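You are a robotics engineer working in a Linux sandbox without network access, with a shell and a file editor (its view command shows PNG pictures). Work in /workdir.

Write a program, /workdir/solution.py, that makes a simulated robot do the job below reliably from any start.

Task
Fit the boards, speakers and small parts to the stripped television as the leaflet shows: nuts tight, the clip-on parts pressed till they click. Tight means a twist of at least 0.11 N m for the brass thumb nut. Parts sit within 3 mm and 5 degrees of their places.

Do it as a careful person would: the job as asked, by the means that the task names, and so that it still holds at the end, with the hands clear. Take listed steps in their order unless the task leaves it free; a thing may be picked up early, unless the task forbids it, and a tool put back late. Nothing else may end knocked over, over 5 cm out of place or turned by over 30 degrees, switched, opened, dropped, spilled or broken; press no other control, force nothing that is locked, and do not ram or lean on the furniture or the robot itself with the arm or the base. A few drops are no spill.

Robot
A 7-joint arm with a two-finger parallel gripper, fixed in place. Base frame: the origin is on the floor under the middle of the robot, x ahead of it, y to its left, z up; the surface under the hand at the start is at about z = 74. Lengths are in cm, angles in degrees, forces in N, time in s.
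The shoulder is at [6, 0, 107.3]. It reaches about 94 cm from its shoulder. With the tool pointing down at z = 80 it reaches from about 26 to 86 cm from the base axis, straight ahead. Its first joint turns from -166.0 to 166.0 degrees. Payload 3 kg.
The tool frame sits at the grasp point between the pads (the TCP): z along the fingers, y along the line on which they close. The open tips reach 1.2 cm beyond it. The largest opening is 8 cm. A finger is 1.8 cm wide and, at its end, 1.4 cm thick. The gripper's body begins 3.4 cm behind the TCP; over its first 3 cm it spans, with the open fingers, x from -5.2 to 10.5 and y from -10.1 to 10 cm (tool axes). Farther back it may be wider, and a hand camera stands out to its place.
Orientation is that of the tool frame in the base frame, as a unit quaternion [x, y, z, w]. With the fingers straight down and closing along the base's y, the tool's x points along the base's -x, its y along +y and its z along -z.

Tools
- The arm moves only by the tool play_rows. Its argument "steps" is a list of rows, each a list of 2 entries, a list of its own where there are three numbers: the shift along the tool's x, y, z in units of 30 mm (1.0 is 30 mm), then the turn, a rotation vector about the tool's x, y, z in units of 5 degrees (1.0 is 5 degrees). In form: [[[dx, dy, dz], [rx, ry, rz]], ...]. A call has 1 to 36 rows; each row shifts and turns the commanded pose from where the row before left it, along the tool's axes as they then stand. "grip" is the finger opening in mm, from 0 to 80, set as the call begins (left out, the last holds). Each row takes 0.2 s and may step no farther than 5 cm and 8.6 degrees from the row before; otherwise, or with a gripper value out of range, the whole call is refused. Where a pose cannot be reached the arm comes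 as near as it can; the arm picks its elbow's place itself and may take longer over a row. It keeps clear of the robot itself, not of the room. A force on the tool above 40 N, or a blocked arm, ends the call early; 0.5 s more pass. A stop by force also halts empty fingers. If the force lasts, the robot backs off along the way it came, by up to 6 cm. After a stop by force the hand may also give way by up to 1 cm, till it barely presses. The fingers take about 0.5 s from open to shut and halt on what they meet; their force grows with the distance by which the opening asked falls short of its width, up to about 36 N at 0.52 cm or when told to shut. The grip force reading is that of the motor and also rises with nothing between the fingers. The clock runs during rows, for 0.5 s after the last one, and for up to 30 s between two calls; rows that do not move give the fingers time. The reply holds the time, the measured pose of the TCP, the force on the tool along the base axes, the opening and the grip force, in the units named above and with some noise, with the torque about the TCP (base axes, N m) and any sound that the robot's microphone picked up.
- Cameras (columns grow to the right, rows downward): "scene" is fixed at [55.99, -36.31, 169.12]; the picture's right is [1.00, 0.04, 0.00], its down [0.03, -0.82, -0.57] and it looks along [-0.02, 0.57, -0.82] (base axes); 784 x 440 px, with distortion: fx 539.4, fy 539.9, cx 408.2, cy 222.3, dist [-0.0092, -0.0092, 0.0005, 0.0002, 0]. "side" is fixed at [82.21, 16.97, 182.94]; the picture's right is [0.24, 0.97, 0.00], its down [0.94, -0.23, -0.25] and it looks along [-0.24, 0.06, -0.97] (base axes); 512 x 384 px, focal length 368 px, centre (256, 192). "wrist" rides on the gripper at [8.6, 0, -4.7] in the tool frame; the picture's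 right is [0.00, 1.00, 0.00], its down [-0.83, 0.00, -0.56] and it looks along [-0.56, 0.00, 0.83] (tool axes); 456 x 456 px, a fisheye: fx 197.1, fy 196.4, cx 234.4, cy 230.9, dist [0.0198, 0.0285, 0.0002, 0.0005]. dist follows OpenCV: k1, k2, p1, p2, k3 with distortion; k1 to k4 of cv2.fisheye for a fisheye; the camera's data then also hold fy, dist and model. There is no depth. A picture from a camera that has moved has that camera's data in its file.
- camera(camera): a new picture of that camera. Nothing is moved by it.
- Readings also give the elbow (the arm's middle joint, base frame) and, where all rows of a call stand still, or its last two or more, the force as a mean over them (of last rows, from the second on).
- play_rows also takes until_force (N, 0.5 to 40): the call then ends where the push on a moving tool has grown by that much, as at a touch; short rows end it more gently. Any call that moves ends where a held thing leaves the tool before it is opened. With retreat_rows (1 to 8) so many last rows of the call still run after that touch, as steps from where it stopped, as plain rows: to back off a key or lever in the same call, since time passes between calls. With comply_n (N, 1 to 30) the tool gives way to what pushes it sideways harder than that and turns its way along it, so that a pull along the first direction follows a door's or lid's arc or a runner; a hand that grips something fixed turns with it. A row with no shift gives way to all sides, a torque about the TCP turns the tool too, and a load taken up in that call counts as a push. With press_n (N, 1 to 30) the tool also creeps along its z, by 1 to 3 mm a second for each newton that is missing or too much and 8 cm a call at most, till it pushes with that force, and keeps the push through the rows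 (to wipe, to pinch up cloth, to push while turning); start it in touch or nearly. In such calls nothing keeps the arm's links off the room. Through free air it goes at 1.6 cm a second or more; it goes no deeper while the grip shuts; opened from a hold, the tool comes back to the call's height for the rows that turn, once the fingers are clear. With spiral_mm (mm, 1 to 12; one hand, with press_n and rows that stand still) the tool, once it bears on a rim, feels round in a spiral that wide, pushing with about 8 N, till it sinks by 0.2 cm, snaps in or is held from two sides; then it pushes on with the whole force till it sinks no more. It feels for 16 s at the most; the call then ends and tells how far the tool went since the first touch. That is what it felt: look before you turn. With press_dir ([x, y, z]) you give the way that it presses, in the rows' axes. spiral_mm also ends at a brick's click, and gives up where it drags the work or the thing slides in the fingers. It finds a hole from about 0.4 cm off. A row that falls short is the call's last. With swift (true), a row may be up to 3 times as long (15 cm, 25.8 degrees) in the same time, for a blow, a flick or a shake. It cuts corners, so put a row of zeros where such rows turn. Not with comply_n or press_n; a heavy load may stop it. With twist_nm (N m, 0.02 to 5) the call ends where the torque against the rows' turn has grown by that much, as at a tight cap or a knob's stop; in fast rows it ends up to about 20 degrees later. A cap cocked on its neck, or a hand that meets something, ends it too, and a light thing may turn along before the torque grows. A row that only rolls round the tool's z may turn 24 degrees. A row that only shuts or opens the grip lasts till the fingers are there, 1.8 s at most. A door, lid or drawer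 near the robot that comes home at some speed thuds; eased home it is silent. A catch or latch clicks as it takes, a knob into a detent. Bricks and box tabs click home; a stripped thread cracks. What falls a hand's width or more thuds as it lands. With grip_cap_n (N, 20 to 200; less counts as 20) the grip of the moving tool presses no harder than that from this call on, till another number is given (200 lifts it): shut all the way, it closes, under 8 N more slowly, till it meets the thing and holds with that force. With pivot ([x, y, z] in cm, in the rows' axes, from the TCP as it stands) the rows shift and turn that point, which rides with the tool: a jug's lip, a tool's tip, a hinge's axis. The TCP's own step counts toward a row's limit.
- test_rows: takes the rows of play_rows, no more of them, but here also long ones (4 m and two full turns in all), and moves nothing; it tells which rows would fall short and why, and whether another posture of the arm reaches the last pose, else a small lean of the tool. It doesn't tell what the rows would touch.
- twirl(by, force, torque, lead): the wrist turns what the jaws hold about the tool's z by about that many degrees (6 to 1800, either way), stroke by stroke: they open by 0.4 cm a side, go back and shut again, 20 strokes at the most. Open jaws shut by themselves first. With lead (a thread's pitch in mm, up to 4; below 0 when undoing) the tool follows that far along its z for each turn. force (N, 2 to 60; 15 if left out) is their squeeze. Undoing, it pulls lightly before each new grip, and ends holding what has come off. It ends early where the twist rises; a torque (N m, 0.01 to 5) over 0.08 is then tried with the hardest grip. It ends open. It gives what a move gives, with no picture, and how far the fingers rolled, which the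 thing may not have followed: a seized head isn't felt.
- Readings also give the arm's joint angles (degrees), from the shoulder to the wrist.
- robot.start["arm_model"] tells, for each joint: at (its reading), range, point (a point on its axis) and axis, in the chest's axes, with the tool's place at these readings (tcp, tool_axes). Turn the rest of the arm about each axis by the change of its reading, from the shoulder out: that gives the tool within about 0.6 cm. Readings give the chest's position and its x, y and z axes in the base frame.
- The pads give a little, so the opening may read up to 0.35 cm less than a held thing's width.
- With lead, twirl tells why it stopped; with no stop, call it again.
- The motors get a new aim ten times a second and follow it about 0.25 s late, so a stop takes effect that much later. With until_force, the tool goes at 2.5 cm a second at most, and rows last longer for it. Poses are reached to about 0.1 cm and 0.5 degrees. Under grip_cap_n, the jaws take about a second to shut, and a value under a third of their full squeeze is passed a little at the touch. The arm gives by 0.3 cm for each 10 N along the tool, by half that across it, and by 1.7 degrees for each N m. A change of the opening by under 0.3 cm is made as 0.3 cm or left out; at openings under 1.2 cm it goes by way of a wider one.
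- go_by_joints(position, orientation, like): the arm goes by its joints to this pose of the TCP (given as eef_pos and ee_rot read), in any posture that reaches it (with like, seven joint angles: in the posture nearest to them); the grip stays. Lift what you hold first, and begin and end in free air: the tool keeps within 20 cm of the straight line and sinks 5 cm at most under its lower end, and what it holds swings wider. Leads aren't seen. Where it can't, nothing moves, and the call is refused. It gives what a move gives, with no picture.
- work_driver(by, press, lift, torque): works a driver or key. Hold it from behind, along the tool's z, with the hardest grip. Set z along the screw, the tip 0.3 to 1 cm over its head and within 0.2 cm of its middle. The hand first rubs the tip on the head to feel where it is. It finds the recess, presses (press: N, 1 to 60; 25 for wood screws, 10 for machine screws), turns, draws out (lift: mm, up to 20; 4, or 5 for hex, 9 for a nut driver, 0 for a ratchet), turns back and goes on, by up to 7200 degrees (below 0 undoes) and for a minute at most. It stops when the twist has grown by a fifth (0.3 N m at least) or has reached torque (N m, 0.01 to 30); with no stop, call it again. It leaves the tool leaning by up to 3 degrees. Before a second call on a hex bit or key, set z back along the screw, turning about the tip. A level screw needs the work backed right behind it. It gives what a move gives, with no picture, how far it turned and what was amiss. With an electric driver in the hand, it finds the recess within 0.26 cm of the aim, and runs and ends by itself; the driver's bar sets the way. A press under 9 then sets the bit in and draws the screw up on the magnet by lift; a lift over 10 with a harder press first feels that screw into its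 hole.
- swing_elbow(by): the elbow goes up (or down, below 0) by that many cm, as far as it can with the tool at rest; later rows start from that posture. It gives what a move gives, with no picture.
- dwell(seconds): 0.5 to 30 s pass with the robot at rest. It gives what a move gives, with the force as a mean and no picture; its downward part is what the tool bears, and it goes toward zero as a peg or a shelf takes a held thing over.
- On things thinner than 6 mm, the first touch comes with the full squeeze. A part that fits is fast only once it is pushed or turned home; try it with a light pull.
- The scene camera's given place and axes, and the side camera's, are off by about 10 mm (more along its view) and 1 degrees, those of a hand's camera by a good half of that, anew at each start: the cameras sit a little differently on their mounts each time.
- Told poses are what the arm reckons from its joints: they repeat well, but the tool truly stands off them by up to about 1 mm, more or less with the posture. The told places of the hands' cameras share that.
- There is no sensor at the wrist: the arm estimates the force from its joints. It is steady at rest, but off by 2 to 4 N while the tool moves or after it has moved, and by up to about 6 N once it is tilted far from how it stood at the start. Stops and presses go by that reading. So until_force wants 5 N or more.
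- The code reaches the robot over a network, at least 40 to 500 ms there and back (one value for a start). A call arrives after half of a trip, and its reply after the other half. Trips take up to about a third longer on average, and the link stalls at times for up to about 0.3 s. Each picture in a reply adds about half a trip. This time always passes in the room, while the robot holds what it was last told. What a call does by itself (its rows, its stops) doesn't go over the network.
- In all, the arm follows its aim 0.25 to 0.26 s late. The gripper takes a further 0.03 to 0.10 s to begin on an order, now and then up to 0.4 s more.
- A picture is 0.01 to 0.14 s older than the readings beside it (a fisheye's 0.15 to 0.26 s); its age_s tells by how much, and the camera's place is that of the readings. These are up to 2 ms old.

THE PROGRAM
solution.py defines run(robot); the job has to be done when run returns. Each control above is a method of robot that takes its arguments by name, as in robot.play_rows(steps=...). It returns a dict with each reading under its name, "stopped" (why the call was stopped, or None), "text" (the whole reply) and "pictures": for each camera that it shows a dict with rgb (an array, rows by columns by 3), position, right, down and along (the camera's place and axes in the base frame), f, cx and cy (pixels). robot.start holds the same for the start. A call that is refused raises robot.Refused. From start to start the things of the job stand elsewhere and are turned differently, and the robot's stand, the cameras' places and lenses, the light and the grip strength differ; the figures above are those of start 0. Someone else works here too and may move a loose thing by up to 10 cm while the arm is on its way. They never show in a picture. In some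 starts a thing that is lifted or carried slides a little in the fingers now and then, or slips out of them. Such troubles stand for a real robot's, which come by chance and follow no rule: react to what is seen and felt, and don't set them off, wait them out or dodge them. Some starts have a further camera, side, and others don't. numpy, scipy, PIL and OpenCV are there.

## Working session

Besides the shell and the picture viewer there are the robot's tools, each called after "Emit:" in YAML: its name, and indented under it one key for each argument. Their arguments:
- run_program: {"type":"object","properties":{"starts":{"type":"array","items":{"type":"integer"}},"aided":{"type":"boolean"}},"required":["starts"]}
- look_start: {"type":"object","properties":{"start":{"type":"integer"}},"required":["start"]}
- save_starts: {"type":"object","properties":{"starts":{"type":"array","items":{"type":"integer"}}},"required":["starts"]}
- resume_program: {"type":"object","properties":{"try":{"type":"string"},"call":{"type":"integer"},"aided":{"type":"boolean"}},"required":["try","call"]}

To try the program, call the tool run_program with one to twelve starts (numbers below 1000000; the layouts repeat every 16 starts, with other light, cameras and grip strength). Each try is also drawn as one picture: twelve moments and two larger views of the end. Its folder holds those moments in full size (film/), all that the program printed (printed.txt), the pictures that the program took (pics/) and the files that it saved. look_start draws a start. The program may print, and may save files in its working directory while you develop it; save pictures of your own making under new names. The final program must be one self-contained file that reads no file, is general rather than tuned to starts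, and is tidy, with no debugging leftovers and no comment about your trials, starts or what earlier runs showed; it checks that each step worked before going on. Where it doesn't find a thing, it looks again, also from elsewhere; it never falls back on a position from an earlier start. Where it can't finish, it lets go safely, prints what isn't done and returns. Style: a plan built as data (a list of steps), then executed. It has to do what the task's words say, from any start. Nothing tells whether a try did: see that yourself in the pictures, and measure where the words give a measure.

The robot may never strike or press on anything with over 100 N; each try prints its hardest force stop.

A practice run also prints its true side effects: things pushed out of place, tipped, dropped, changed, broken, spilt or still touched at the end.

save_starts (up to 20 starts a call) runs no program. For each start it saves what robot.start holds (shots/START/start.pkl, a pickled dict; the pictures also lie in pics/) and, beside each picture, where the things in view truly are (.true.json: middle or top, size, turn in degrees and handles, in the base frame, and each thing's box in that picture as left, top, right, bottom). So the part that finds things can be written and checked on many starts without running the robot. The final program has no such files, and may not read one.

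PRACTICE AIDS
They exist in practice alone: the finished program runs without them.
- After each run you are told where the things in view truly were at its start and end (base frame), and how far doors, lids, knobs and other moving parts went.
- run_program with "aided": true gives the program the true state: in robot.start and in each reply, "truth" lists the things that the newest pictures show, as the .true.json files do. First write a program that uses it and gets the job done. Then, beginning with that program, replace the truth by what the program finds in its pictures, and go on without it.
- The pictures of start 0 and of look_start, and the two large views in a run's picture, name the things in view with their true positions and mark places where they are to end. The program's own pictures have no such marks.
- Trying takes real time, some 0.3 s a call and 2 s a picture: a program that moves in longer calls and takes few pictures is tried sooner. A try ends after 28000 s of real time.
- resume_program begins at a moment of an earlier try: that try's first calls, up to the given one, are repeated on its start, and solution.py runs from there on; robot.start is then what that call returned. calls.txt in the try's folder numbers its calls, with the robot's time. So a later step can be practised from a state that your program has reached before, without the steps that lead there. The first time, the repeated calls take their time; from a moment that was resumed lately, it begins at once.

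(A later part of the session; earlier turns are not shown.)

View /workdir/v/g0.png

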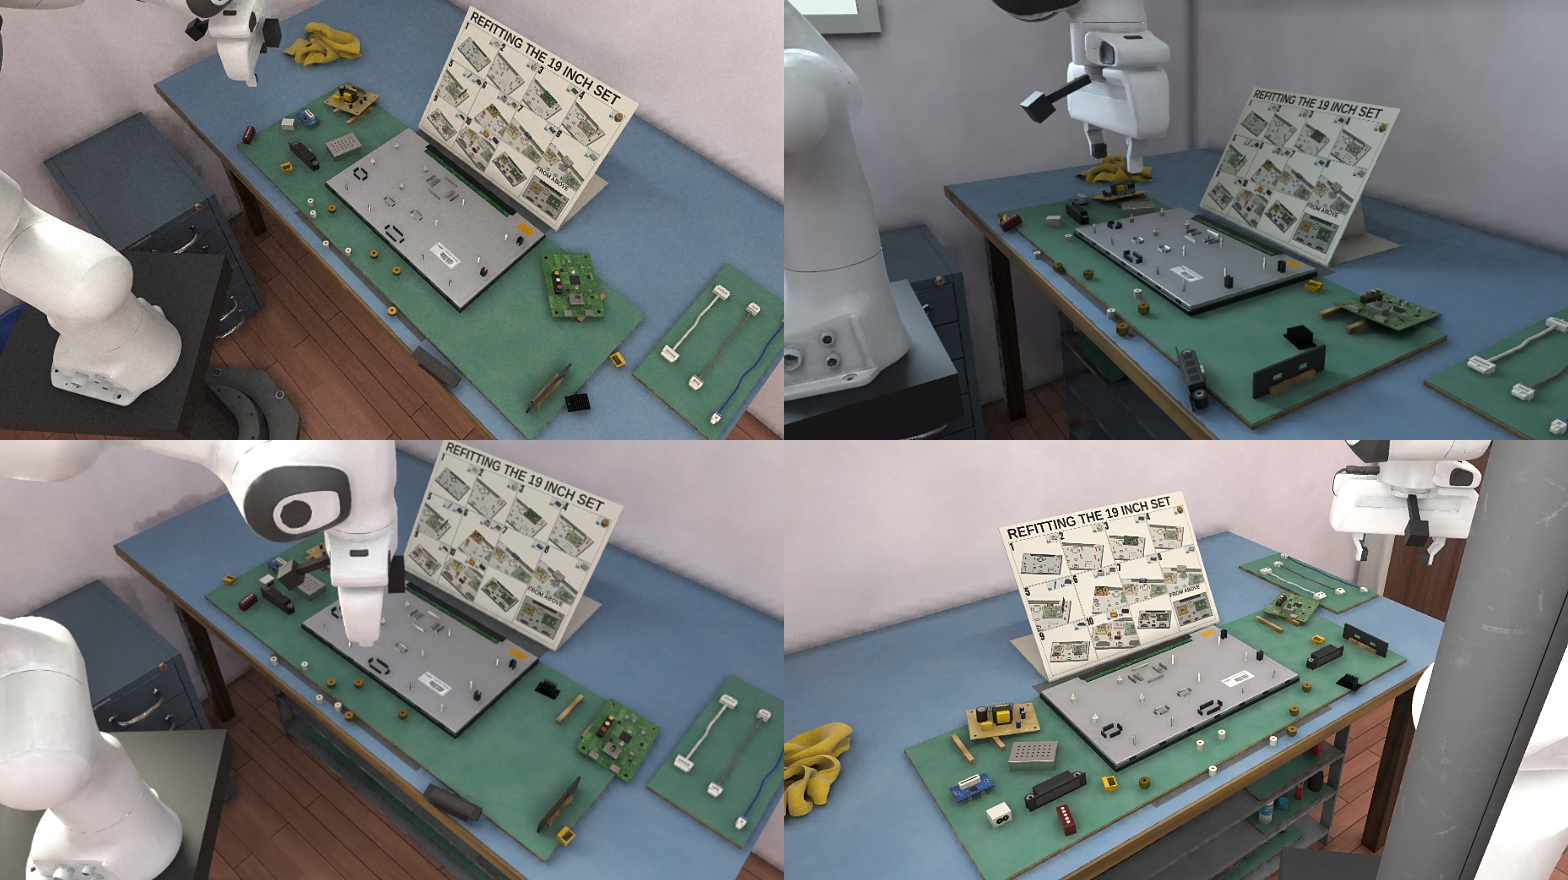

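View /workdir/v/g1.png

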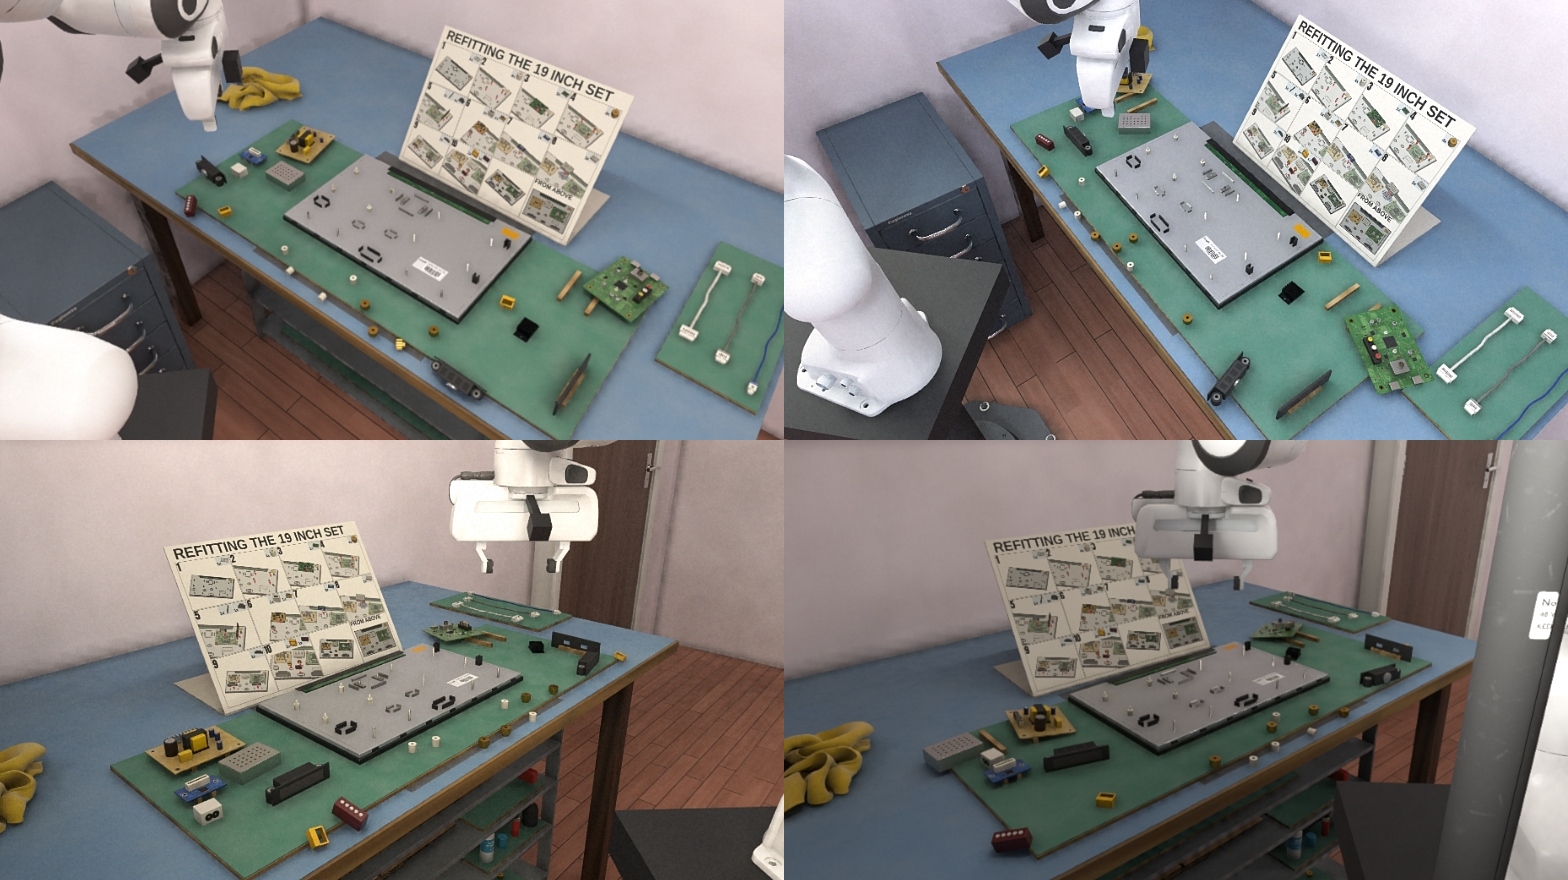

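View /workdir/v/g2.png

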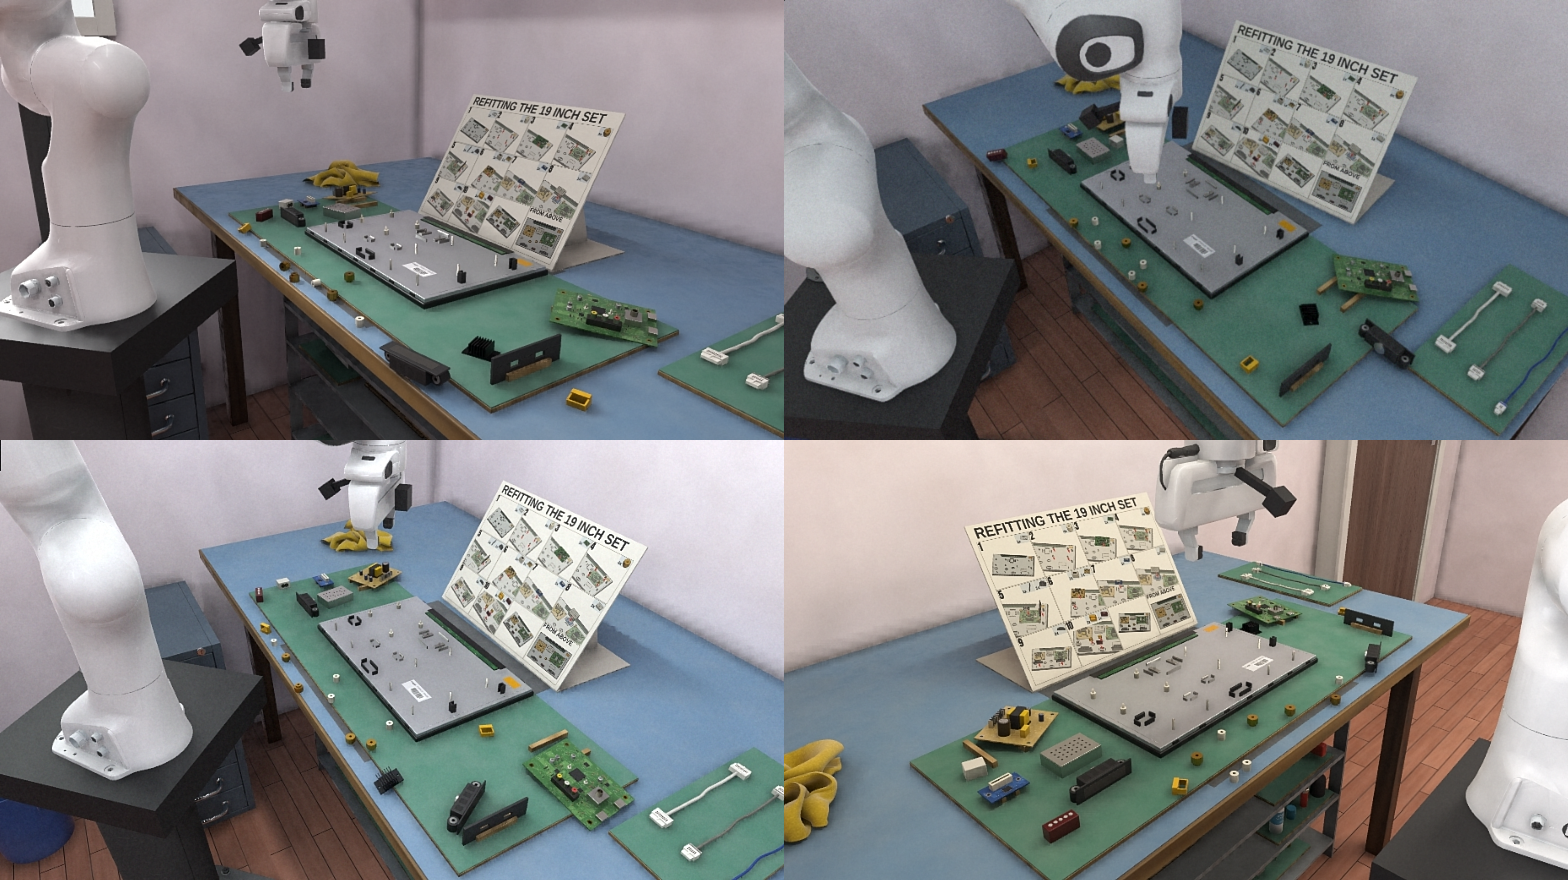

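View /workdir/v/g3.png

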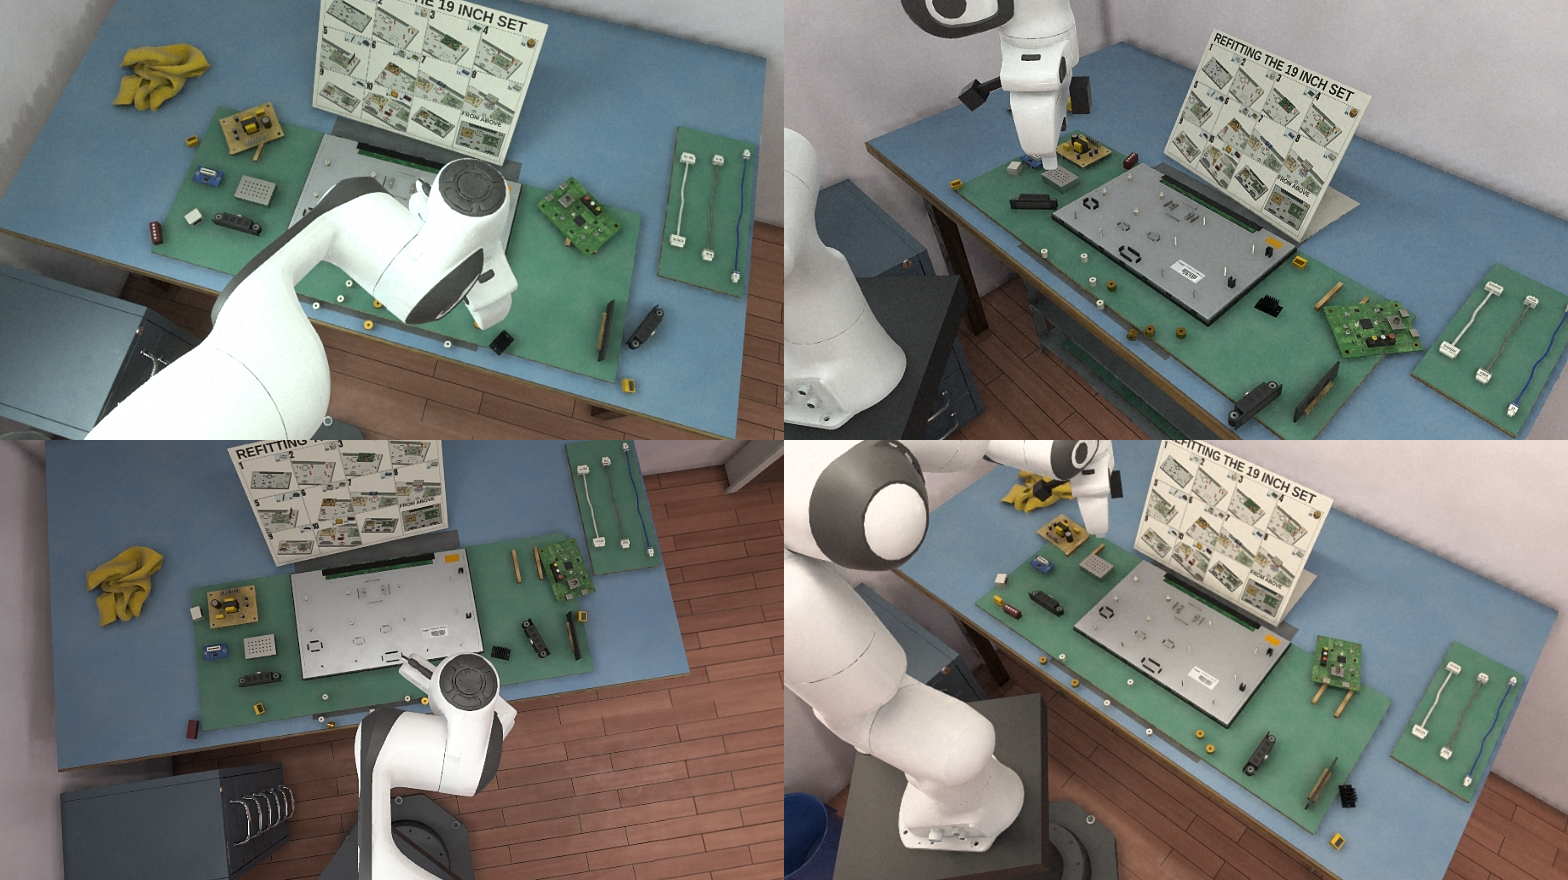

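```bash
cd /workdir; python3 - <<'E'
import json,glob,os,collections
by=collections.defaultdict(list)
for s in range(16):
    seen={}
    for c in ['scene','side','wrist']:
        f=f'shots/{s}/pics/000_{c}.true.json'
        if not os.path.exists(f): continue
        for t in json.load(open(f))['things']:
            seen[(t['name'],tuple(t['centre']))]=t
    for k,t in sorted(seen.items()): by[t['name']].append((s,t))
for n,l in by.items():
    print(n,l[0][1]['size'])
    if 'nut' in n or 'spacer' in n:
        print('   ',[(s,t['tilt'],t['centre'][2]) for s,t in l if t['tilt']!=0]); continue
    print('   ',' | '.join(f"{s}:{t['centre']} y{t['yaw']:.0f} t{t['tilt']}" for s,t in l))
print([os.path.exists(f'shots/{s}/pics/000_side.png') for s in range(16)])
import pickle
for s in range(16):
    d=pickle.load(open(f'shots/{s}/start.pkl','rb'))
    w=d['pictures']['wrist']
    print(s,d['eef_pos'],d['ee_rot'],d['chest position'],d['joint angles'],w['f'],w['cx'],w['cy'],w['rgb'].shape,w.get('model'))
E
```

```text
black heat sink [4.2, 2.6, 1.6]
    0:[84.3, -5.6, 75.3] y11 t13 | 1:[56.0, -31.8, 75.6] y79 t0 | 2:[75.2, 28.1, 75.6] y-35 t0 | 3:[57.0, 8.1, 75.6] y-122 t0 | 4:[68.2, 22.1, 75.6] y43 t0 | 5:[69.4, 22.8, 75.6] y50 t0 | 6:[73.6, 18.2, 75.6] y1 t0 | 7:[62.9, 23.3, 75.6] y-20 t0 | 8:[62.7, -4.2, 75.6] y159 t0 | 9:[69.9, 11.9, 75.6] y-82 t0 | 10:[47.7, 0.8, 75.5] y41 t20 | 11:[66.1, -21.6, 75.6] y172 t0 | 12:[54.5, 3.7, 75.6] y16 t0 | 13:[71.1, 10.8, 75.6] y144 t0 | 14:[62.7, 17.9, 75.6] y114 t0 | 15:[73.1, -10.0, 75.3] y86 t12
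blue timing board [5.6, 3.4, 1.1]
    0:[27.7, 60.2, 76.3] y-45 t0 | 1:[57.2, 43.0, 76.3] y-90 t0 | 2:[20.6, 67.3, 76.3] y-45 t0 | 3:[20.6, 67.3, 76.3] y-45 t0 | 4:[20.6, 74.4, 76.3] y-45 t0 | 5:[20.6, 67.3, 76.3] y-45 t0 | 6:[20.6, 74.4, 76.3] y-45 t0 | 7:[13.6, 67.3, 76.3] y-45 t0 | 8:[17.1, 56.7, 76.3] y-45 t0 | 9:[17.1, 63.8, 76.3] y-45 t0 | 10:[13.6, 60.2, 76.3] y-45 t0 | 11:[57.2, 43.0, 76.3] y-90 t0 | 12:[20.6, 60.2, 76.3] y-45 t0 | 13:[24.2, 56.7, 76.3] y-45 t0 | 14:[24.2, 70.9, 76.3] y-45 t0 | 15:[17.1, 56.7, 76.3] y-45 t0
brass thumb nut [1.6, 1.6, 1.4]
    [(4, 90, 74.7), (8, 90, 74.7), (8, 180, 74.7), (10, 180, 74.7), (13, 90, 74.7), (14, 90, 74.7)]
brown supply board [11.2, 8.8, 2.6]
    0:[37.5, 67.2, 77.1] y-32 t9 | 1:[67.1, 42.7, 76.8] y-172 t9 | 2:[33.3, 72.9, 77.1] y-138 t0 | 3:[37.2, 68.7, 76.8] y-62 t6 | 4:[32.2, 77.4, 77.1] y56 t0 | 5:[27.2, 77.5, 76.4] y-3 t8 | 6:[31.3, 77.9, 77.1] y-45 t0 | 7:[29.2, 67.2, 76.7] y31 t7 | 8:[23.8, 67.7, 76.4] y68 t8 | 9:[24.0, 71.2, 76.8] y136 t8 | 10:[25.2, 66.4, 77.1] y-112 t0 | 11:[69.1, 32.8, 76.8] y-56 t6 | 12:[32.7, 66.3, 77.1] y174 t0 | 13:[34.8, 60.2, 77.1] y-45 t0 | 14:[34.8, 74.4, 77.1] y-45 t0 | 15:[22.5, 67.8, 76.1] y131 t0
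green main board [14.0, 10.0, 2.0]
    0:[85.7, 17.1, 76.8] y-87 t0 | 1:[72.2, -33.4, 76.5] y-169 t11 | 2:[85.5, 16.3, 76.2] y-129 t8 | 3:[87.8, 17.6, 76.4] y161 t4 | 4:[88.4, 28.8, 76.3] y36 t9 | 5:[85.6, 14.1, 76.4] y-67 t5 | 6:[85.1, 34.9, 76.2] y19 t8 | 7:[78.4, 25.6, 76.3] y-17 t10 | 8:[78.8, 8.2, 76.7] y-7 t8 | 9:[82.2, 21.4, 76.4] y-1 t10 | 10:[76.0, 7.8, 76.3] y-40 t8 | 11:[70.0, -31.7, 76.8] y167 t0 | 12:[80.8, 17.2, 76.8] y101 t0 | 13:[87.4, 5.1, 76.3] y8 t8 | 14:[88.2, 16.7, 76.0] y-125 t8 | 15:[80.1, 18.9, 76.1] y-113 t9
nylon spacer [1.2, 1.2, 1.2]
    [(4, 90, 74.6), (4, 90, 74.6), (5, 90, 74.6), (7, 90, 74.6), (8, 90, 74.6), (14, 90, 74.6)]
small speaker [9.4, 2.6, 2.4]
    0:[29.1, 48.1, 76.0] y-45 t0 | 0:[59.5, -0.8, 75.3] y144 t90 | 1:[39.0, -31.9, 75.9] y-113 t13 | 1:[53.0, 33.5, 76.0] y-94 t0 | 2:[22.0, 55.2, 76.0] y-45 t0 | 2:[55.3, 4.4, 75.3] y148 t90 | 3:[22.0, 55.2, 76.0] y-45 t0 | 3:[65.4, 12.4, 76.0] y-45 t0 | 4:[11.6, 69.7, 76.0] y127 t0 | 4:[54.6, 13.8, 75.5] y133 t30 | 5:[22.0, 55.2, 76.0] y-45 t0 | 5:[60.5, 4.3, 76.0] y-120 t0 | 6:[22.0, 62.3, 76.0] y-45 t0 | 6:[63.2, 10.6, 76.0] y-33 t0 | 7:[18.3, 58.8, 76.0] y-63 t0 | 7:[50.6, 7.6, 76.0] y125 t0 | 8:[18.4, 44.6, 76.0] y-45 t0 | 8:[55.2, -10.0, 75.3] y148 t90 | 9:[18.4, 51.7, 76.0] y-45 t0 | 9:[81.1, 5.9, 76.0] y133 t0 | 10:[14.9, 48.1, 76.0] y-45 t0 | 10:[60.0, -1.4, 76.0] y75 t0 | 11:[40.4, -24.9, 76.0] y-68 t0 | 11:[49.6, 33.5, 76.0] y-90 t0 | 12:[22.0, 48.1, 76.0] y-45 t0 | 12:[79.2, -7.1, 75.2] y-162 t0 | 13:[26.9, 41.0, 76.0] y-3 t0 | 13:[66.0, -8.3, 76.0] y38 t0 | 14:[25.5, 58.8, 76.0] y-45 t0 | 14:[69.6, 13.6, 76.0] y64 t0 | 15:[18.4, 44.6, 76.0] y-45 t0 | 15:[58.7, 0.1, 76.0] y-135 t0
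tin shield [7.0, 4.8, 2.0]
    0:[37.5, 51.0, 75.8] y32 t0 | 1:[65.2, 29.3, 75.8] y157 t0 | 2:[27.7, 59.5, 75.8] y-45 t0 | 3:[28.6, 60.5, 75.8] y-81 t0 | 4:[27.7, 66.6, 75.8] y-45 t0 | 5:[32.7, 62.3, 75.8] y-170 t0 | 6:[27.0, 69.3, 75.8] y141 t0 | 7:[18.5, 77.0, 75.8] y-40 t0 | 8:[27.2, 50.6, 75.8] y-29 t0 | 9:[24.2, 56.0, 75.8] y-45 t0 | 10:[19.6, 53.0, 75.8] y-126 t0 | 11:[56.7, 32.5, 75.8] y-90 t0 | 12:[27.7, 52.5, 75.8] y-45 t0 | 13:[31.3, 48.9, 75.8] y-45 t0 | 14:[31.3, 63.1, 75.8] y-45 t0 | 15:[30.3, 53.5, 75.8] y-46 t0
white mains inlet [2.8, 1.8, 2.2]
    0:[23.3, 57.8, 75.7] y179 t90 | 1:[46.8, 32.2, 75.7] y151 t90 | 2:[18.5, 61.5, 75.7] y47 t90 | 3:[16.0, 61.4, 75.7] y-45 t90 | 4:[17.9, 69.6, 75.7] y134 t90 | 5:[19.2, 63.3, 75.7] y133 t90 | 6:[15.7, 72.1, 75.7] y-49 t90 | 7:[16.8, 70.6, 75.7] y-129 t90 | 8:[12.7, 54.1, 75.7] y73 t90 | 9:[28.8, 60.3, 75.7] y142 t90 | 10:[4.7, 56.3, 75.7] y44 t90 | 11:[63.9, 43.3, 75.7] y73 t90 | 12:[14.9, 53.2, 75.7] y9 t90 | 13:[20.6, 53.7, 75.7] y-103 t90 | 14:[28.6, 80.1, 75.7] y55 t90 | 15:[7.6, 53.0, 75.7] y75 t90
[True, True, True, True, True, True, True, True, True, True, True, True, True, True, True, True]
0 [24.65, 45.42, 104.05] [-0.001, 1.0, 0.001, 0.0] [0.01, -0.0, 107.31] [67.6, -7.7, 0.1, 132.2, 0.0, 55.4, 67.6] 197.1 234.4 230.9 (456, 456, 3) fisheye
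1 [37.36, -17.08, 99.84] [0.001, 1.0, 0.0, 0.0] [-0.01, 0.01, 107.31] [-14.2, -29.2, -15.1, 158.4, -9.4, 50.4, -21.2] 197.1 234.4 230.9 (456, 456, 3) fisheye
2 [43.1, 16.81, 105.47] [0.0, 1.0, 0.0, 0.0] [0.0, 0.01, 107.28] [24.3, -23.4, 0.1, 145.4, 0.0, 58.0, 24.3] 197.1 234.4 230.9 (456, 456, 3) fisheye
3 [45.61, 7.38, 106.04] [0.0, 1.0, 0.0, 0.0] [-0.02, -0.0, 107.3] [9.3, -24.6, 1.2, 145.6, 0.6, 59.0, 10.1] 197.1 234.4 230.9 (456, 456, 3) fisheye
4 [20.76, 47.77, 105.95] [0.0, 1.0, -0.001, -0.001] [-0.01, 0.01, 107.32] [71.6, -7.3, 1.1, 128.8, 0.2, 58.6, 72.7] 197.1 234.4 230.9 (456, 456, 3) fisheye
5 [37.47, 34.54, 107.01] [-0.001, 1.0, 0.0, 0.0] [-0.01, 0.01, 107.28] [47.5, -13.6, 0.2, 133.9, 0.0, 59.6, 47.5] 197.1 234.4 230.9 (456, 456, 3) fisheye
6 [37.33, 30.97, 101.21] [0.0, 1.0, 0.0, 0.0] [-0.01, -0.01, 107.3] [43.8, -14.0, 0.9, 143.4, 0.3, 50.6, 44.5] 197.1 234.4 230.9 (456, 456, 3) fisheye
7 [28.35, 40.57, 99.52] [0.0, 1.0, 0.001, 0.0] [0.0, 0.02, 107.28] [60.9, -8.6, 0.2, 140.6, 0.0, 47.9, 61.1] 197.1 234.4 230.9 (456, 456, 3) fisheye
8 [22.86, 38.41, 104.39] [0.0, 1.0, 0.0, 0.0] [0.0, 0.0, 107.29] [66.3, -20.4, 0.0, 144.5, 0.0, 55.8, 66.3] 197.1 234.4 230.9 (456, 456, 3) fisheye
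9 [43.46, 21.61, 98.77] [0.003, 1.0, 0.001, 0.0] [0.0, -0.01, 107.3] [29.2, -13.0, 0.8, 146.6, 0.4, 46.4, 30.0] 197.1 234.4 230.9 (456, 456, 3) fisheye
10 [37.15, 34.05, 101.43] [0.0, 1.0, 0.0, 0.0] [-0.0, -0.03, 107.29] [47.2, -10.6, 0.3, 139.5, 0.1, 51.0, 47.5] 197.1 234.4 230.9 (456, 456, 3) fisheye
11 [46.68, 13.25, 103.89] [0.0, 1.0, 0.0, 0.0] [-0.0, -0.02, 107.3] [17.7, -18.5, 0.3, 143.5, 0.1, 54.9, 17.9] 197.1 234.4 230.9 (456, 456, 3) fisheye
12 [47.62, 13.46, 102.86] [0.0, 1.0, 0.001, 0.0] [0.0, 0.0, 107.28] [24.6, -16.1, -6.6, 142.8, -2.2, 53.2, 19.6] 197.1 234.4 230.9 (456, 456, 3) fisheye
13 [39.62, 10.77, 108.84] [0.0, 1.0, 0.0, 0.0] [0.01, 0.01, 107.3] [17.3, -36.0, 0.4, 150.2, 0.2, 65.9, 17.5] 197.1 234.4 230.9 (456, 456, 3) fisheye
14 [43.91, 20.61, 103.64] [0.0, 1.0, 0.0, 0.0] [-0.01, -0.01, 107.29] [27.1, -17.6, 1.4, 143.1, 0.5, 54.6, 28.1] 197.1 234.4 230.9 (456, 456, 3) fisheye
15 [33.67, 44.34, 100.51] [0.0, 1.0, 0.0, 0.0] [-0.02, -0.02, 107.3] [56.5, 0.3, 1.6, 128.6, 0.0, 51.1, 58.1] 197.1 234.4 230.9 (456, 456, 3) fisheye
```

Emit:
look_start:
  start: 1

```text
t: 0.0
eef_pos: [37.36, -17.08, 99.84]
ee_rot: [0.001, 1.0, 0.0, 0.0]
contact_force: [0.0, 0.0, 0.0]
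moment: [0.0, 0.0, 0.0]
gripper_width: 8.0
finger_force: 0.0
joint angles: [-14.2, -29.2, -15.1, 158.4, -9.4, 50.4, -21.2]
elbow: [-2.7, 0.0, 138.8]
chest position: [-0.01, 0.01, 107.31]
chest axes: [[1.0, 0.0004, 0.0], [-0.0004, 1.0, 0.0], [0.0, 0.0, 1.0]]
pictures: runs/002_start1/pics/000_scene.png, runs/002_start1/pics/000_wrist.png, runs/002_start1/pics/000_side.png
```

View /workdir/runs/002_start1/pics/000_scene.png

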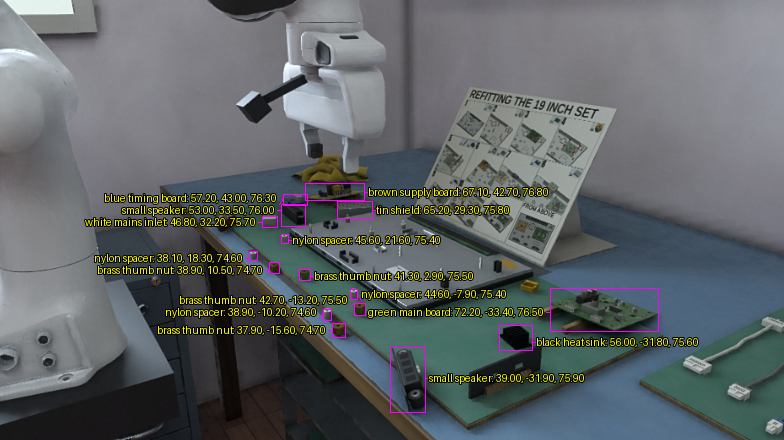

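```bash
mkdir -p /workdir/dev && cd /workdir && cat > dev/base.py <<'E'
import math, time, pickle
import numpy as np
import cv2
from scipy.spatial.transform import Rotation as Rot

def unit(v):
    v=np.asarray(v,float); return v/np.linalg.norm(v,axis=-1,keepdims=True)

class Cam:
    def __init__(s,p):
        s.rgb=np.asarray(p['rgb']) if 'rgb' in p else None
        s.pos=np.array(p['position'],float)
        M=np.array([p['right'],p['down'],p['along']],float).T
        u,_,vt=np.linalg.svd(M); s.R=u@vt
        s.f=np.array([p['f'],p.get('fy',p['f'])]); s.c=np.array([p['cx'],p['cy']])
        s.fish=p.get('model')=='fisheye'
        s.d=np.array(p.get('dist',[0,0,0,0,0]),float)
    def project(s,P):
        q=(np.asarray(P,float)-s.pos)@s.R
        if s.fish:
            r=np.hypot(q[...,0],q[...,1])+1e-12; t=np.arctan2(r,q[...,2]); t2=t*t
            k=t*(1+t2*(s.d[0]+t2*(s.d[1]+t2*(s.d[2]+t2*s.d[3]))))/r
            return q[...,:2]*k[...,None]*s.f+s.c
        x=q[...,0]/q[...,2]; y=q[...,1]/q[...,2]; r2=x*x+y*y
        k=1+r2*(s.d[0]+r2*(s.d[1]+r2*s.d[4]))
        xd=x*k+2*s.d[2]*x*y+s.d[3]*(r2+2*x*x); yd=y*k+s.d[2]*(r2+2*y*y)+2*s.d[3]*x*y
        return np.stack([xd,yd],-1)*s.f+s.c
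    def ray(s,uv):
        m=(np.asarray(uv,float)-s.c)/s.f
        if s.fish:
            td=np.hypot(m[...,0],m[...,1])+1e-12; t=td.copy()
            for _ in range(12):
                t2=t*t; t=td/(1+t2*(s.d[0]+t2*(s.d[1]+t2*(s.d[2]+t2*s.d[3]))))
            q=np.concatenate([m*(np.sin(t)/td)[...,None],np.cos(t)[...,None]],-1)
        else:
            n=m.copy()
            for _ in range(8):
                r2=(n*n).sum(-1); n=m/(1+r2*(s.d[0]+r2*s.d[1]))[...,None]
            q=unit(np.concatenate([n,np.ones_like(n[...,:1])],-1))
        return q@s.R.T
    def on_z(s,uv,z):
        r=s.ray(uv); return s.pos+r*((z-s.pos[2])/r[...,2])[...,None]

def triang(cams,uvs):
    A=np.zeros((3,3)); b=np.zeros(3)
    for c,uv in zip(cams,uvs):
        r=c.ray(uv); M=np.eye(3)-np.outer(r,r); A+=M; b+=M@c.pos
    return np.linalg.solve(A,b)

def down(yaw):
    "tool down, its x along the heading yaw (deg)"
    a=math.radians(yaw); x=np.array([math.cos(a),math.sin(a),0]); z=np.array([0,0,-1.])
    return np.array([x,np.cross(z,x),z]).T

class Arm:
    def __init__(s,robot):
        s.r=robot; s.take(robot.start); s.cp=s.p.copy(); s.cR=s.R.copy(); s.log=[]
    def take(s,d):
        s.d=d; s.p=np.array(d['eef_pos'],float); s.R=Rot.from_quat(d['ee_rot']).as_matrix(); return d
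    def rows(s,p,R,step=4.5,turn=8.0):
        rv=Rot.from_matrix(s.cR.T@R).as_rotvec(); dp=p-s.cp
        n=max(1,int(math.ceil(max(np.linalg.norm(dp)/step,np.degrees(np.linalg.norm(rv))/turn))))
        out=[]
        for i in range(n):
            Ri=s.cR@Rot.from_rotvec(rv*i/n).as_matrix()
            out.append([(Ri.T@dp/n/3).tolist(),(np.degrees(rv)/n/5).tolist()])
        return out
    def move(s,p,R,step=4.5,turn=8.0,still=0,**kw):
        p=np.array(p,float); rows=s.rows(p,R,step,turn)+[[[0,0,0],[0,0,0]]]*still
        while rows:
            d=s.take(s.r.play_rows(steps=rows[:36],**kw)); rows=rows[36:]
            if d['stopped']: print('STOP',d['stopped']); s.cp,s.cR=s.p.copy(),s.R.copy(); return d
        s.cp,s.cR=p,R
        return d
    def snap(s,name='wrist',tag=''):
        d=s.r.camera(camera=name); p=dict(d['pictures'][name]); p['rgb']=np.asarray(p['rgb'])
        s.log.append(dict(tag=tag,pic=p,p=s.p.copy(),R=s.R.copy(),w=s.d['gripper_width'],q=s.d['joint angles'])); return p
    def save(s,fn='log.pkl'):
        pickle.dump(s.log,open(fn,'wb'))
E
python3 - <<'E'
import sys; sys.path.insert(0,'/workdir/dev')
from base import *
d=pickle.load(open('/workdir/shots/0/start.pkl','rb'))
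a=Cam(d['pictures']['scene']); b=Cam(d['pictures']['side'])
for n,u,v in [('TL',(470,6),(463,155)),('TR',(638,104),(386,316)),('BR',(557,229),(307,279)),('BL',(418,126),(366,162))]:
    print(n,triang([a,b],[u,v]).round(1))
for u in [(325,183),(408,128),(545,234),(461,308)]: print(a.on_z(u,76.5).round(1))
E
```

```text
TL [64.7 72.5 98.9]
TR [95.6 42.6 98.4]
BR [84.5 31.4 72.5]
BL [54.2 58.8 74.7]
[34.6 38.3 76.5]
[52.2 55.9 76.5]
[81.7 26.6 76.5]
[64.1  9.1 76.5]
```

```bash
cd /workdir && cat > dev/e1.py <<'E'
def run(robot):
    A=Arm(robot)
    t=time.time()
    d=A.move(A.p+[0,0,2],A.R); print(d['text']); print(d.keys(), d['pictures'].keys(), time.time()-t)
    TL=np.array([64.7,72.5,98.9]);TR=np.array([95.6,42.6,98.4]);BR=np.array([84,30.5,74.5]);BL=np.array([53.6,60,74.5])
    r=unit(TR-TL+BR-BL); u=TL-BL+TR-BR; u=unit(u-r*(u@r)); n=np.cross(r,u); print(r,u,n)
    z=unit(-n+[0,0,-0.15]); x=unit(-u-z*(-u@z)); R=np.array([x,np.cross(z,x),z]).T
    A.move([50,30,104],down(225)); A.snap(tag='over')
    first=True
    for j,v in enumerate([0.72,0.45,0.2]):
        for i in (range(4) if j%2==0 else range(3,-1,-1)):
            h=(i+0.5)/4
            P=(BL*(1-h)+BR*h)*(1-v)+(TL*(1-h)+TR*h)*v
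            c=P+n*11.5
            p=c-R@np.array([8.6,0,-4.7])
            if first: A.move(p+n*8,R); first=False
            d=A.move(p,R,still=2); print(i,j,p.round(1),d['eef_pos'],d['joint angles'],d['contact_force'])
            t=time.time(); A.snap(tag=f'leaf{j}{i}'); print(time.time()-t)
    A.move(A.cp+n*10+[0,0,5],R)
    A.save()
E
cat dev/base.py dev/e1.py > solution.py
```

```text
(no output)
```

Emit:
run_program:
  starts: [0]
  aided: true

```text
start 0: the program ran to its end; ended at 30 s after 29 calls; force stops 0; side effects: none; picture: runs/003_start0/film.png
truly, at the start (base frame, cm): nylon spacer middle [36.7, 24.8, 74.6], turned 81.0 degrees; nylon spacer middle [33.1, 31.8, 75.4], turned -127.0 degrees; nylon spacer middle [41.6, 22.8, 75.4], turned -68.0 degrees; nylon spacer middle [32.1, 34.9, 75.4], turned 172.0 degrees; green main board middle [85.7, 17.1, 76.8], turned -87.0 degrees; blue timing board middle [27.7, 60.2, 76.3], turned -45.0 degrees; brass thumb nut middle [37.1, 33.1, 75.5], turned -71.0 degrees; brass thumb nut middle [46.8, 22.2, 75.5], turned 22.0 degrees; brass thumb nut middle [51.2, 10.2, 74.7], turned 68.0 degrees; brass thumb nut middle [51.6, 18.5, 75.5], turned 4.0 degrees; black heat sink middle [84.3, -5.6, 75.3], turned 11.0 degrees; brown supply board middle [37.5, 67.2, 77.1], turned -32.0 degrees; tin shield middle [37.5, 51.0, 75.8], turned 32.0 degrees; small speaker middle [29.1, 48.1, 76.0], turned -45.0 degrees; small speaker middle [59.5, -0.8, 75.3], turned 144.0 degrees; white mains inlet middle [23.3, 57.8, 75.7], turned 179.0 degrees
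truly, at the end (base frame, cm): nylon spacer middle [36.7, 24.8, 74.6], turned 81.0 degrees; nylon spacer middle [33.1, 31.8, 75.4], turned -127.0 degrees; nylon spacer middle [41.6, 22.8, 75.4], turned -68.0 degrees; nylon spacer middle [32.1, 34.9, 75.4], turned 172.0 degrees; green main board middle [85.7, 17.1, 76.8], turned -87.0 degrees; blue timing board middle [27.7, 60.2, 76.3], turned -45.0 degrees; brass thumb nut middle [37.1, 33.1, 75.5], turned -71.0 degrees; brass thumb nut middle [46.8, 22.2, 75.5], turned 22.0 degrees; brass thumb nut middle [51.2, 10.2, 74.7], turned 68.0 degrees; brass thumb nut middle [51.6, 18.5, 75.5], turned 4.0 degrees; black heat sink middle [84.3, -5.6, 75.3], turned 11.0 degrees; brown supply board middle [37.5, 67.2, 77.1], turned -32.0 degrees; tin shield middle [37.5, 51.0, 75.8], turned 32.0 degrees; small speaker middle [29.1, 48.1, 76.0], turned -45.0 degrees; small speaker middle [59.5, -0.8, 75.3], turned 144.0 degrees; white mains inlet middle [23.3, 57.8, 75.7], turned 179.0 degrees
t: 0.8
eef_pos: [24.65, 45.4, 106.08]
ee_rot: [-0.001, 1.0, 0.0, 0.0]
contact_force: [0.4, -0.6, 0.8]
moment: [0.1, -0.03, -0.11]
gripper_width: 8.0
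finger_force: 0.1
joint angles: [67.4, -9.0, 0.3, 130.5, 0.1, 58.4, 67.6]
elbow: [7.21, 2.99, 139.8]
joints allow a turn about the tool's z of: [50.0, -280.0]
chest position: [0.01, -0.0, 107.31]
chest axes: [[1.0, 0.0, 0.0], [0.0, 1.0, 0.0], [0.0, 0.0, 1.0]]
dict_keys(['stopped', 'text', 't', 'eef_pos', 'ee_rot', 'contact_force', 'moment', 'gripper_width', 'finger_force', 'joint angles', 'elbow', "joints allow a turn about the tool's z of", 'chest position', 'chest axes', 'truth', 'pictures']) dict_keys([]) 0.6139369010925293
[ 0.71813642 -0.6958777  -0.00585756] [0.39979378 0.40566303 0.82195039] [-0.56960075 -0.59261432  0.56952897]
0 0 [ 65.3  65.1 101.9] [65.35, 64.97, 101.92] [55.1, 50.2, -9.8, 70.8, 14.3, 11.1, -6.2] [-2.4, -0.3, 0.1]
0.8310282230377197
1 0 [ 73.   57.6 101.9] [72.99, 57.52, 101.87] [41.4, 50.4, 0.1, 69.2, 16.0, 12.2, -18.3] [-2.2, -0.4, 0.1]
0.9872877597808838
2 0 [ 80.7  50.2 101.8] [80.64, 50.0, 101.74] [29.7, 55.1, 7.2, 60.8, 17.0, 17.6, -28.3] [-1.2, 0.7, 0.0]
1.3097808361053467
3 0 [ 88.4  42.7 101.7] [88.31, 42.56, 101.62] [22.9, 70.9, 9.7, 31.9, 15.5, 32.9, -32.9] [-1.7, 0.4, 1.1]
0.9634404182434082
3 1 [85.3 39.4 95.2] [85.21, 39.3, 95.18] [15.7, 58.0, 17.5, 65.5, 21.6, 13.6, -45.5] [-2.0, 0.1, -0.5]
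0.9704771041870117
2 1 [77.6 46.9 95.3] [77.59, 46.74, 95.28] [24.2, 51.1, 14.5, 78.4, 22.4, 4.5, -38.6] [-1.4, 0.3, -0.4]
1.2608251571655273
1 1 [69.9 54.3 95.3] [69.99, 54.14, 95.34] [37.7, 47.4, 6.3, 84.6, 23.2, -0.5, -28.9] [-1.7, 0.5, 0.2]
0.8968713283538818
0 1 [62.3 61.7 95.4] [62.39, 61.63, 95.33] [55.4, 47.5, -6.6, 85.5, 24.5, -1.3, -17.2] [-1.3, 1.3, -0.3]
0.9308590888977051
0 2 [59.5 58.6 89.3] [59.57, 58.48, 89.31] [49.1, 47.6, 2.6, 95.5, 23.4, -12.9, -20.7] [-2.6, 0.5, -0.4]
1.2896466255187988
1 2 [67.1 51.2 89.3] [67.19, 51.05, 89.23] [29.3, 48.7, 15.1, 95.4, 13.4, -11.7, -25.5] [-2.8, -0.5, -1.4]
0.9489972591400146
2 2 [74.8 43.8 89.2] [74.77, 43.61, 89.26] [13.3, 53.0, 24.7, 90.4, 5.6, -6.6, -31.0] [-2.4, 0.2, -1.0]
0.9732816219329834
3 2 [82.4 36.4 89.2] [82.36, 36.2, 89.26] [3.5, 59.4, 30.4, 79.4, 6.9, 2.4, -42.4] [-1.4, 1.5, -0.3]
1.2189340591430664
```

```bash
cd /workdir; ls -R runs | tail -70
```

```text
002_start1
003_start0

runs/002_start1:
pics

runs/002_start1/pics:
000_scene.json
000_scene.png
000_side.json
000_side.png
000_wrist.json
000_wrist.png

runs/003_start0:
calls.txt
film
film.png
log.pkl
pics
printed.txt
solution.py

runs/003_start0/film:
00_0s.png
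01_6s.png
02_6s.png
03_11s.png
04_11s.png
05_17s.png
06_17s.png
07_23s.png
08_23s.png
09_28s.png
10_28s.png
11_30s.png

runs/003_start0/pics:
000_scene.json
000_scene.png
000_side.json
000_side.png
000_wrist.json
000_wrist.png
003_wrist.json
003_wrist.png
007_wrist.json
007_wrist.png
009_wrist.json
009_wrist.png
012_wrist.json
012_wrist.png
014_wrist.json
014_wrist.png
016_wrist.json
016_wrist.png
019_wrist.json
019_wrist.png
021_wrist.json
021_wrist.png
023_wrist.json
023_wrist.png
026_wrist.json
026_wrist.png
028_wrist.json
028_wrist.png
030_wrist.json
030_wrist.png
033_wrist.json
033_wrist.png
```

```bash
cd /workdir; cat runs/003_start0/calls.txt | cut -c1-200 | head -8; python3 - <<'E'
import sys; sys.path.insert(0,'/workdir/dev')
from base import *
from PIL import Image
L=pickle.load(open('runs/003_start0/log.pkl','rb'))
W=Image.new('RGB',(456*4,456*3))
for l in L[1:]:
    j,i=int(l['tag'][4]),int(l['tag'][5])
    W.paste(Image.fromarray(l['pic']['rgb'][::-1,::-1]),(456*i,456*j))
W.save('v/a.png')
E
```

```text
1 0.8 s play_rows
2 3.1 s play_rows
3 3.2 s camera
4 5.6 s play_rows
5 7.1 s play_rows
6 7.2 s camera
7 9.0 s play_rows
8 9.2 s camera
```

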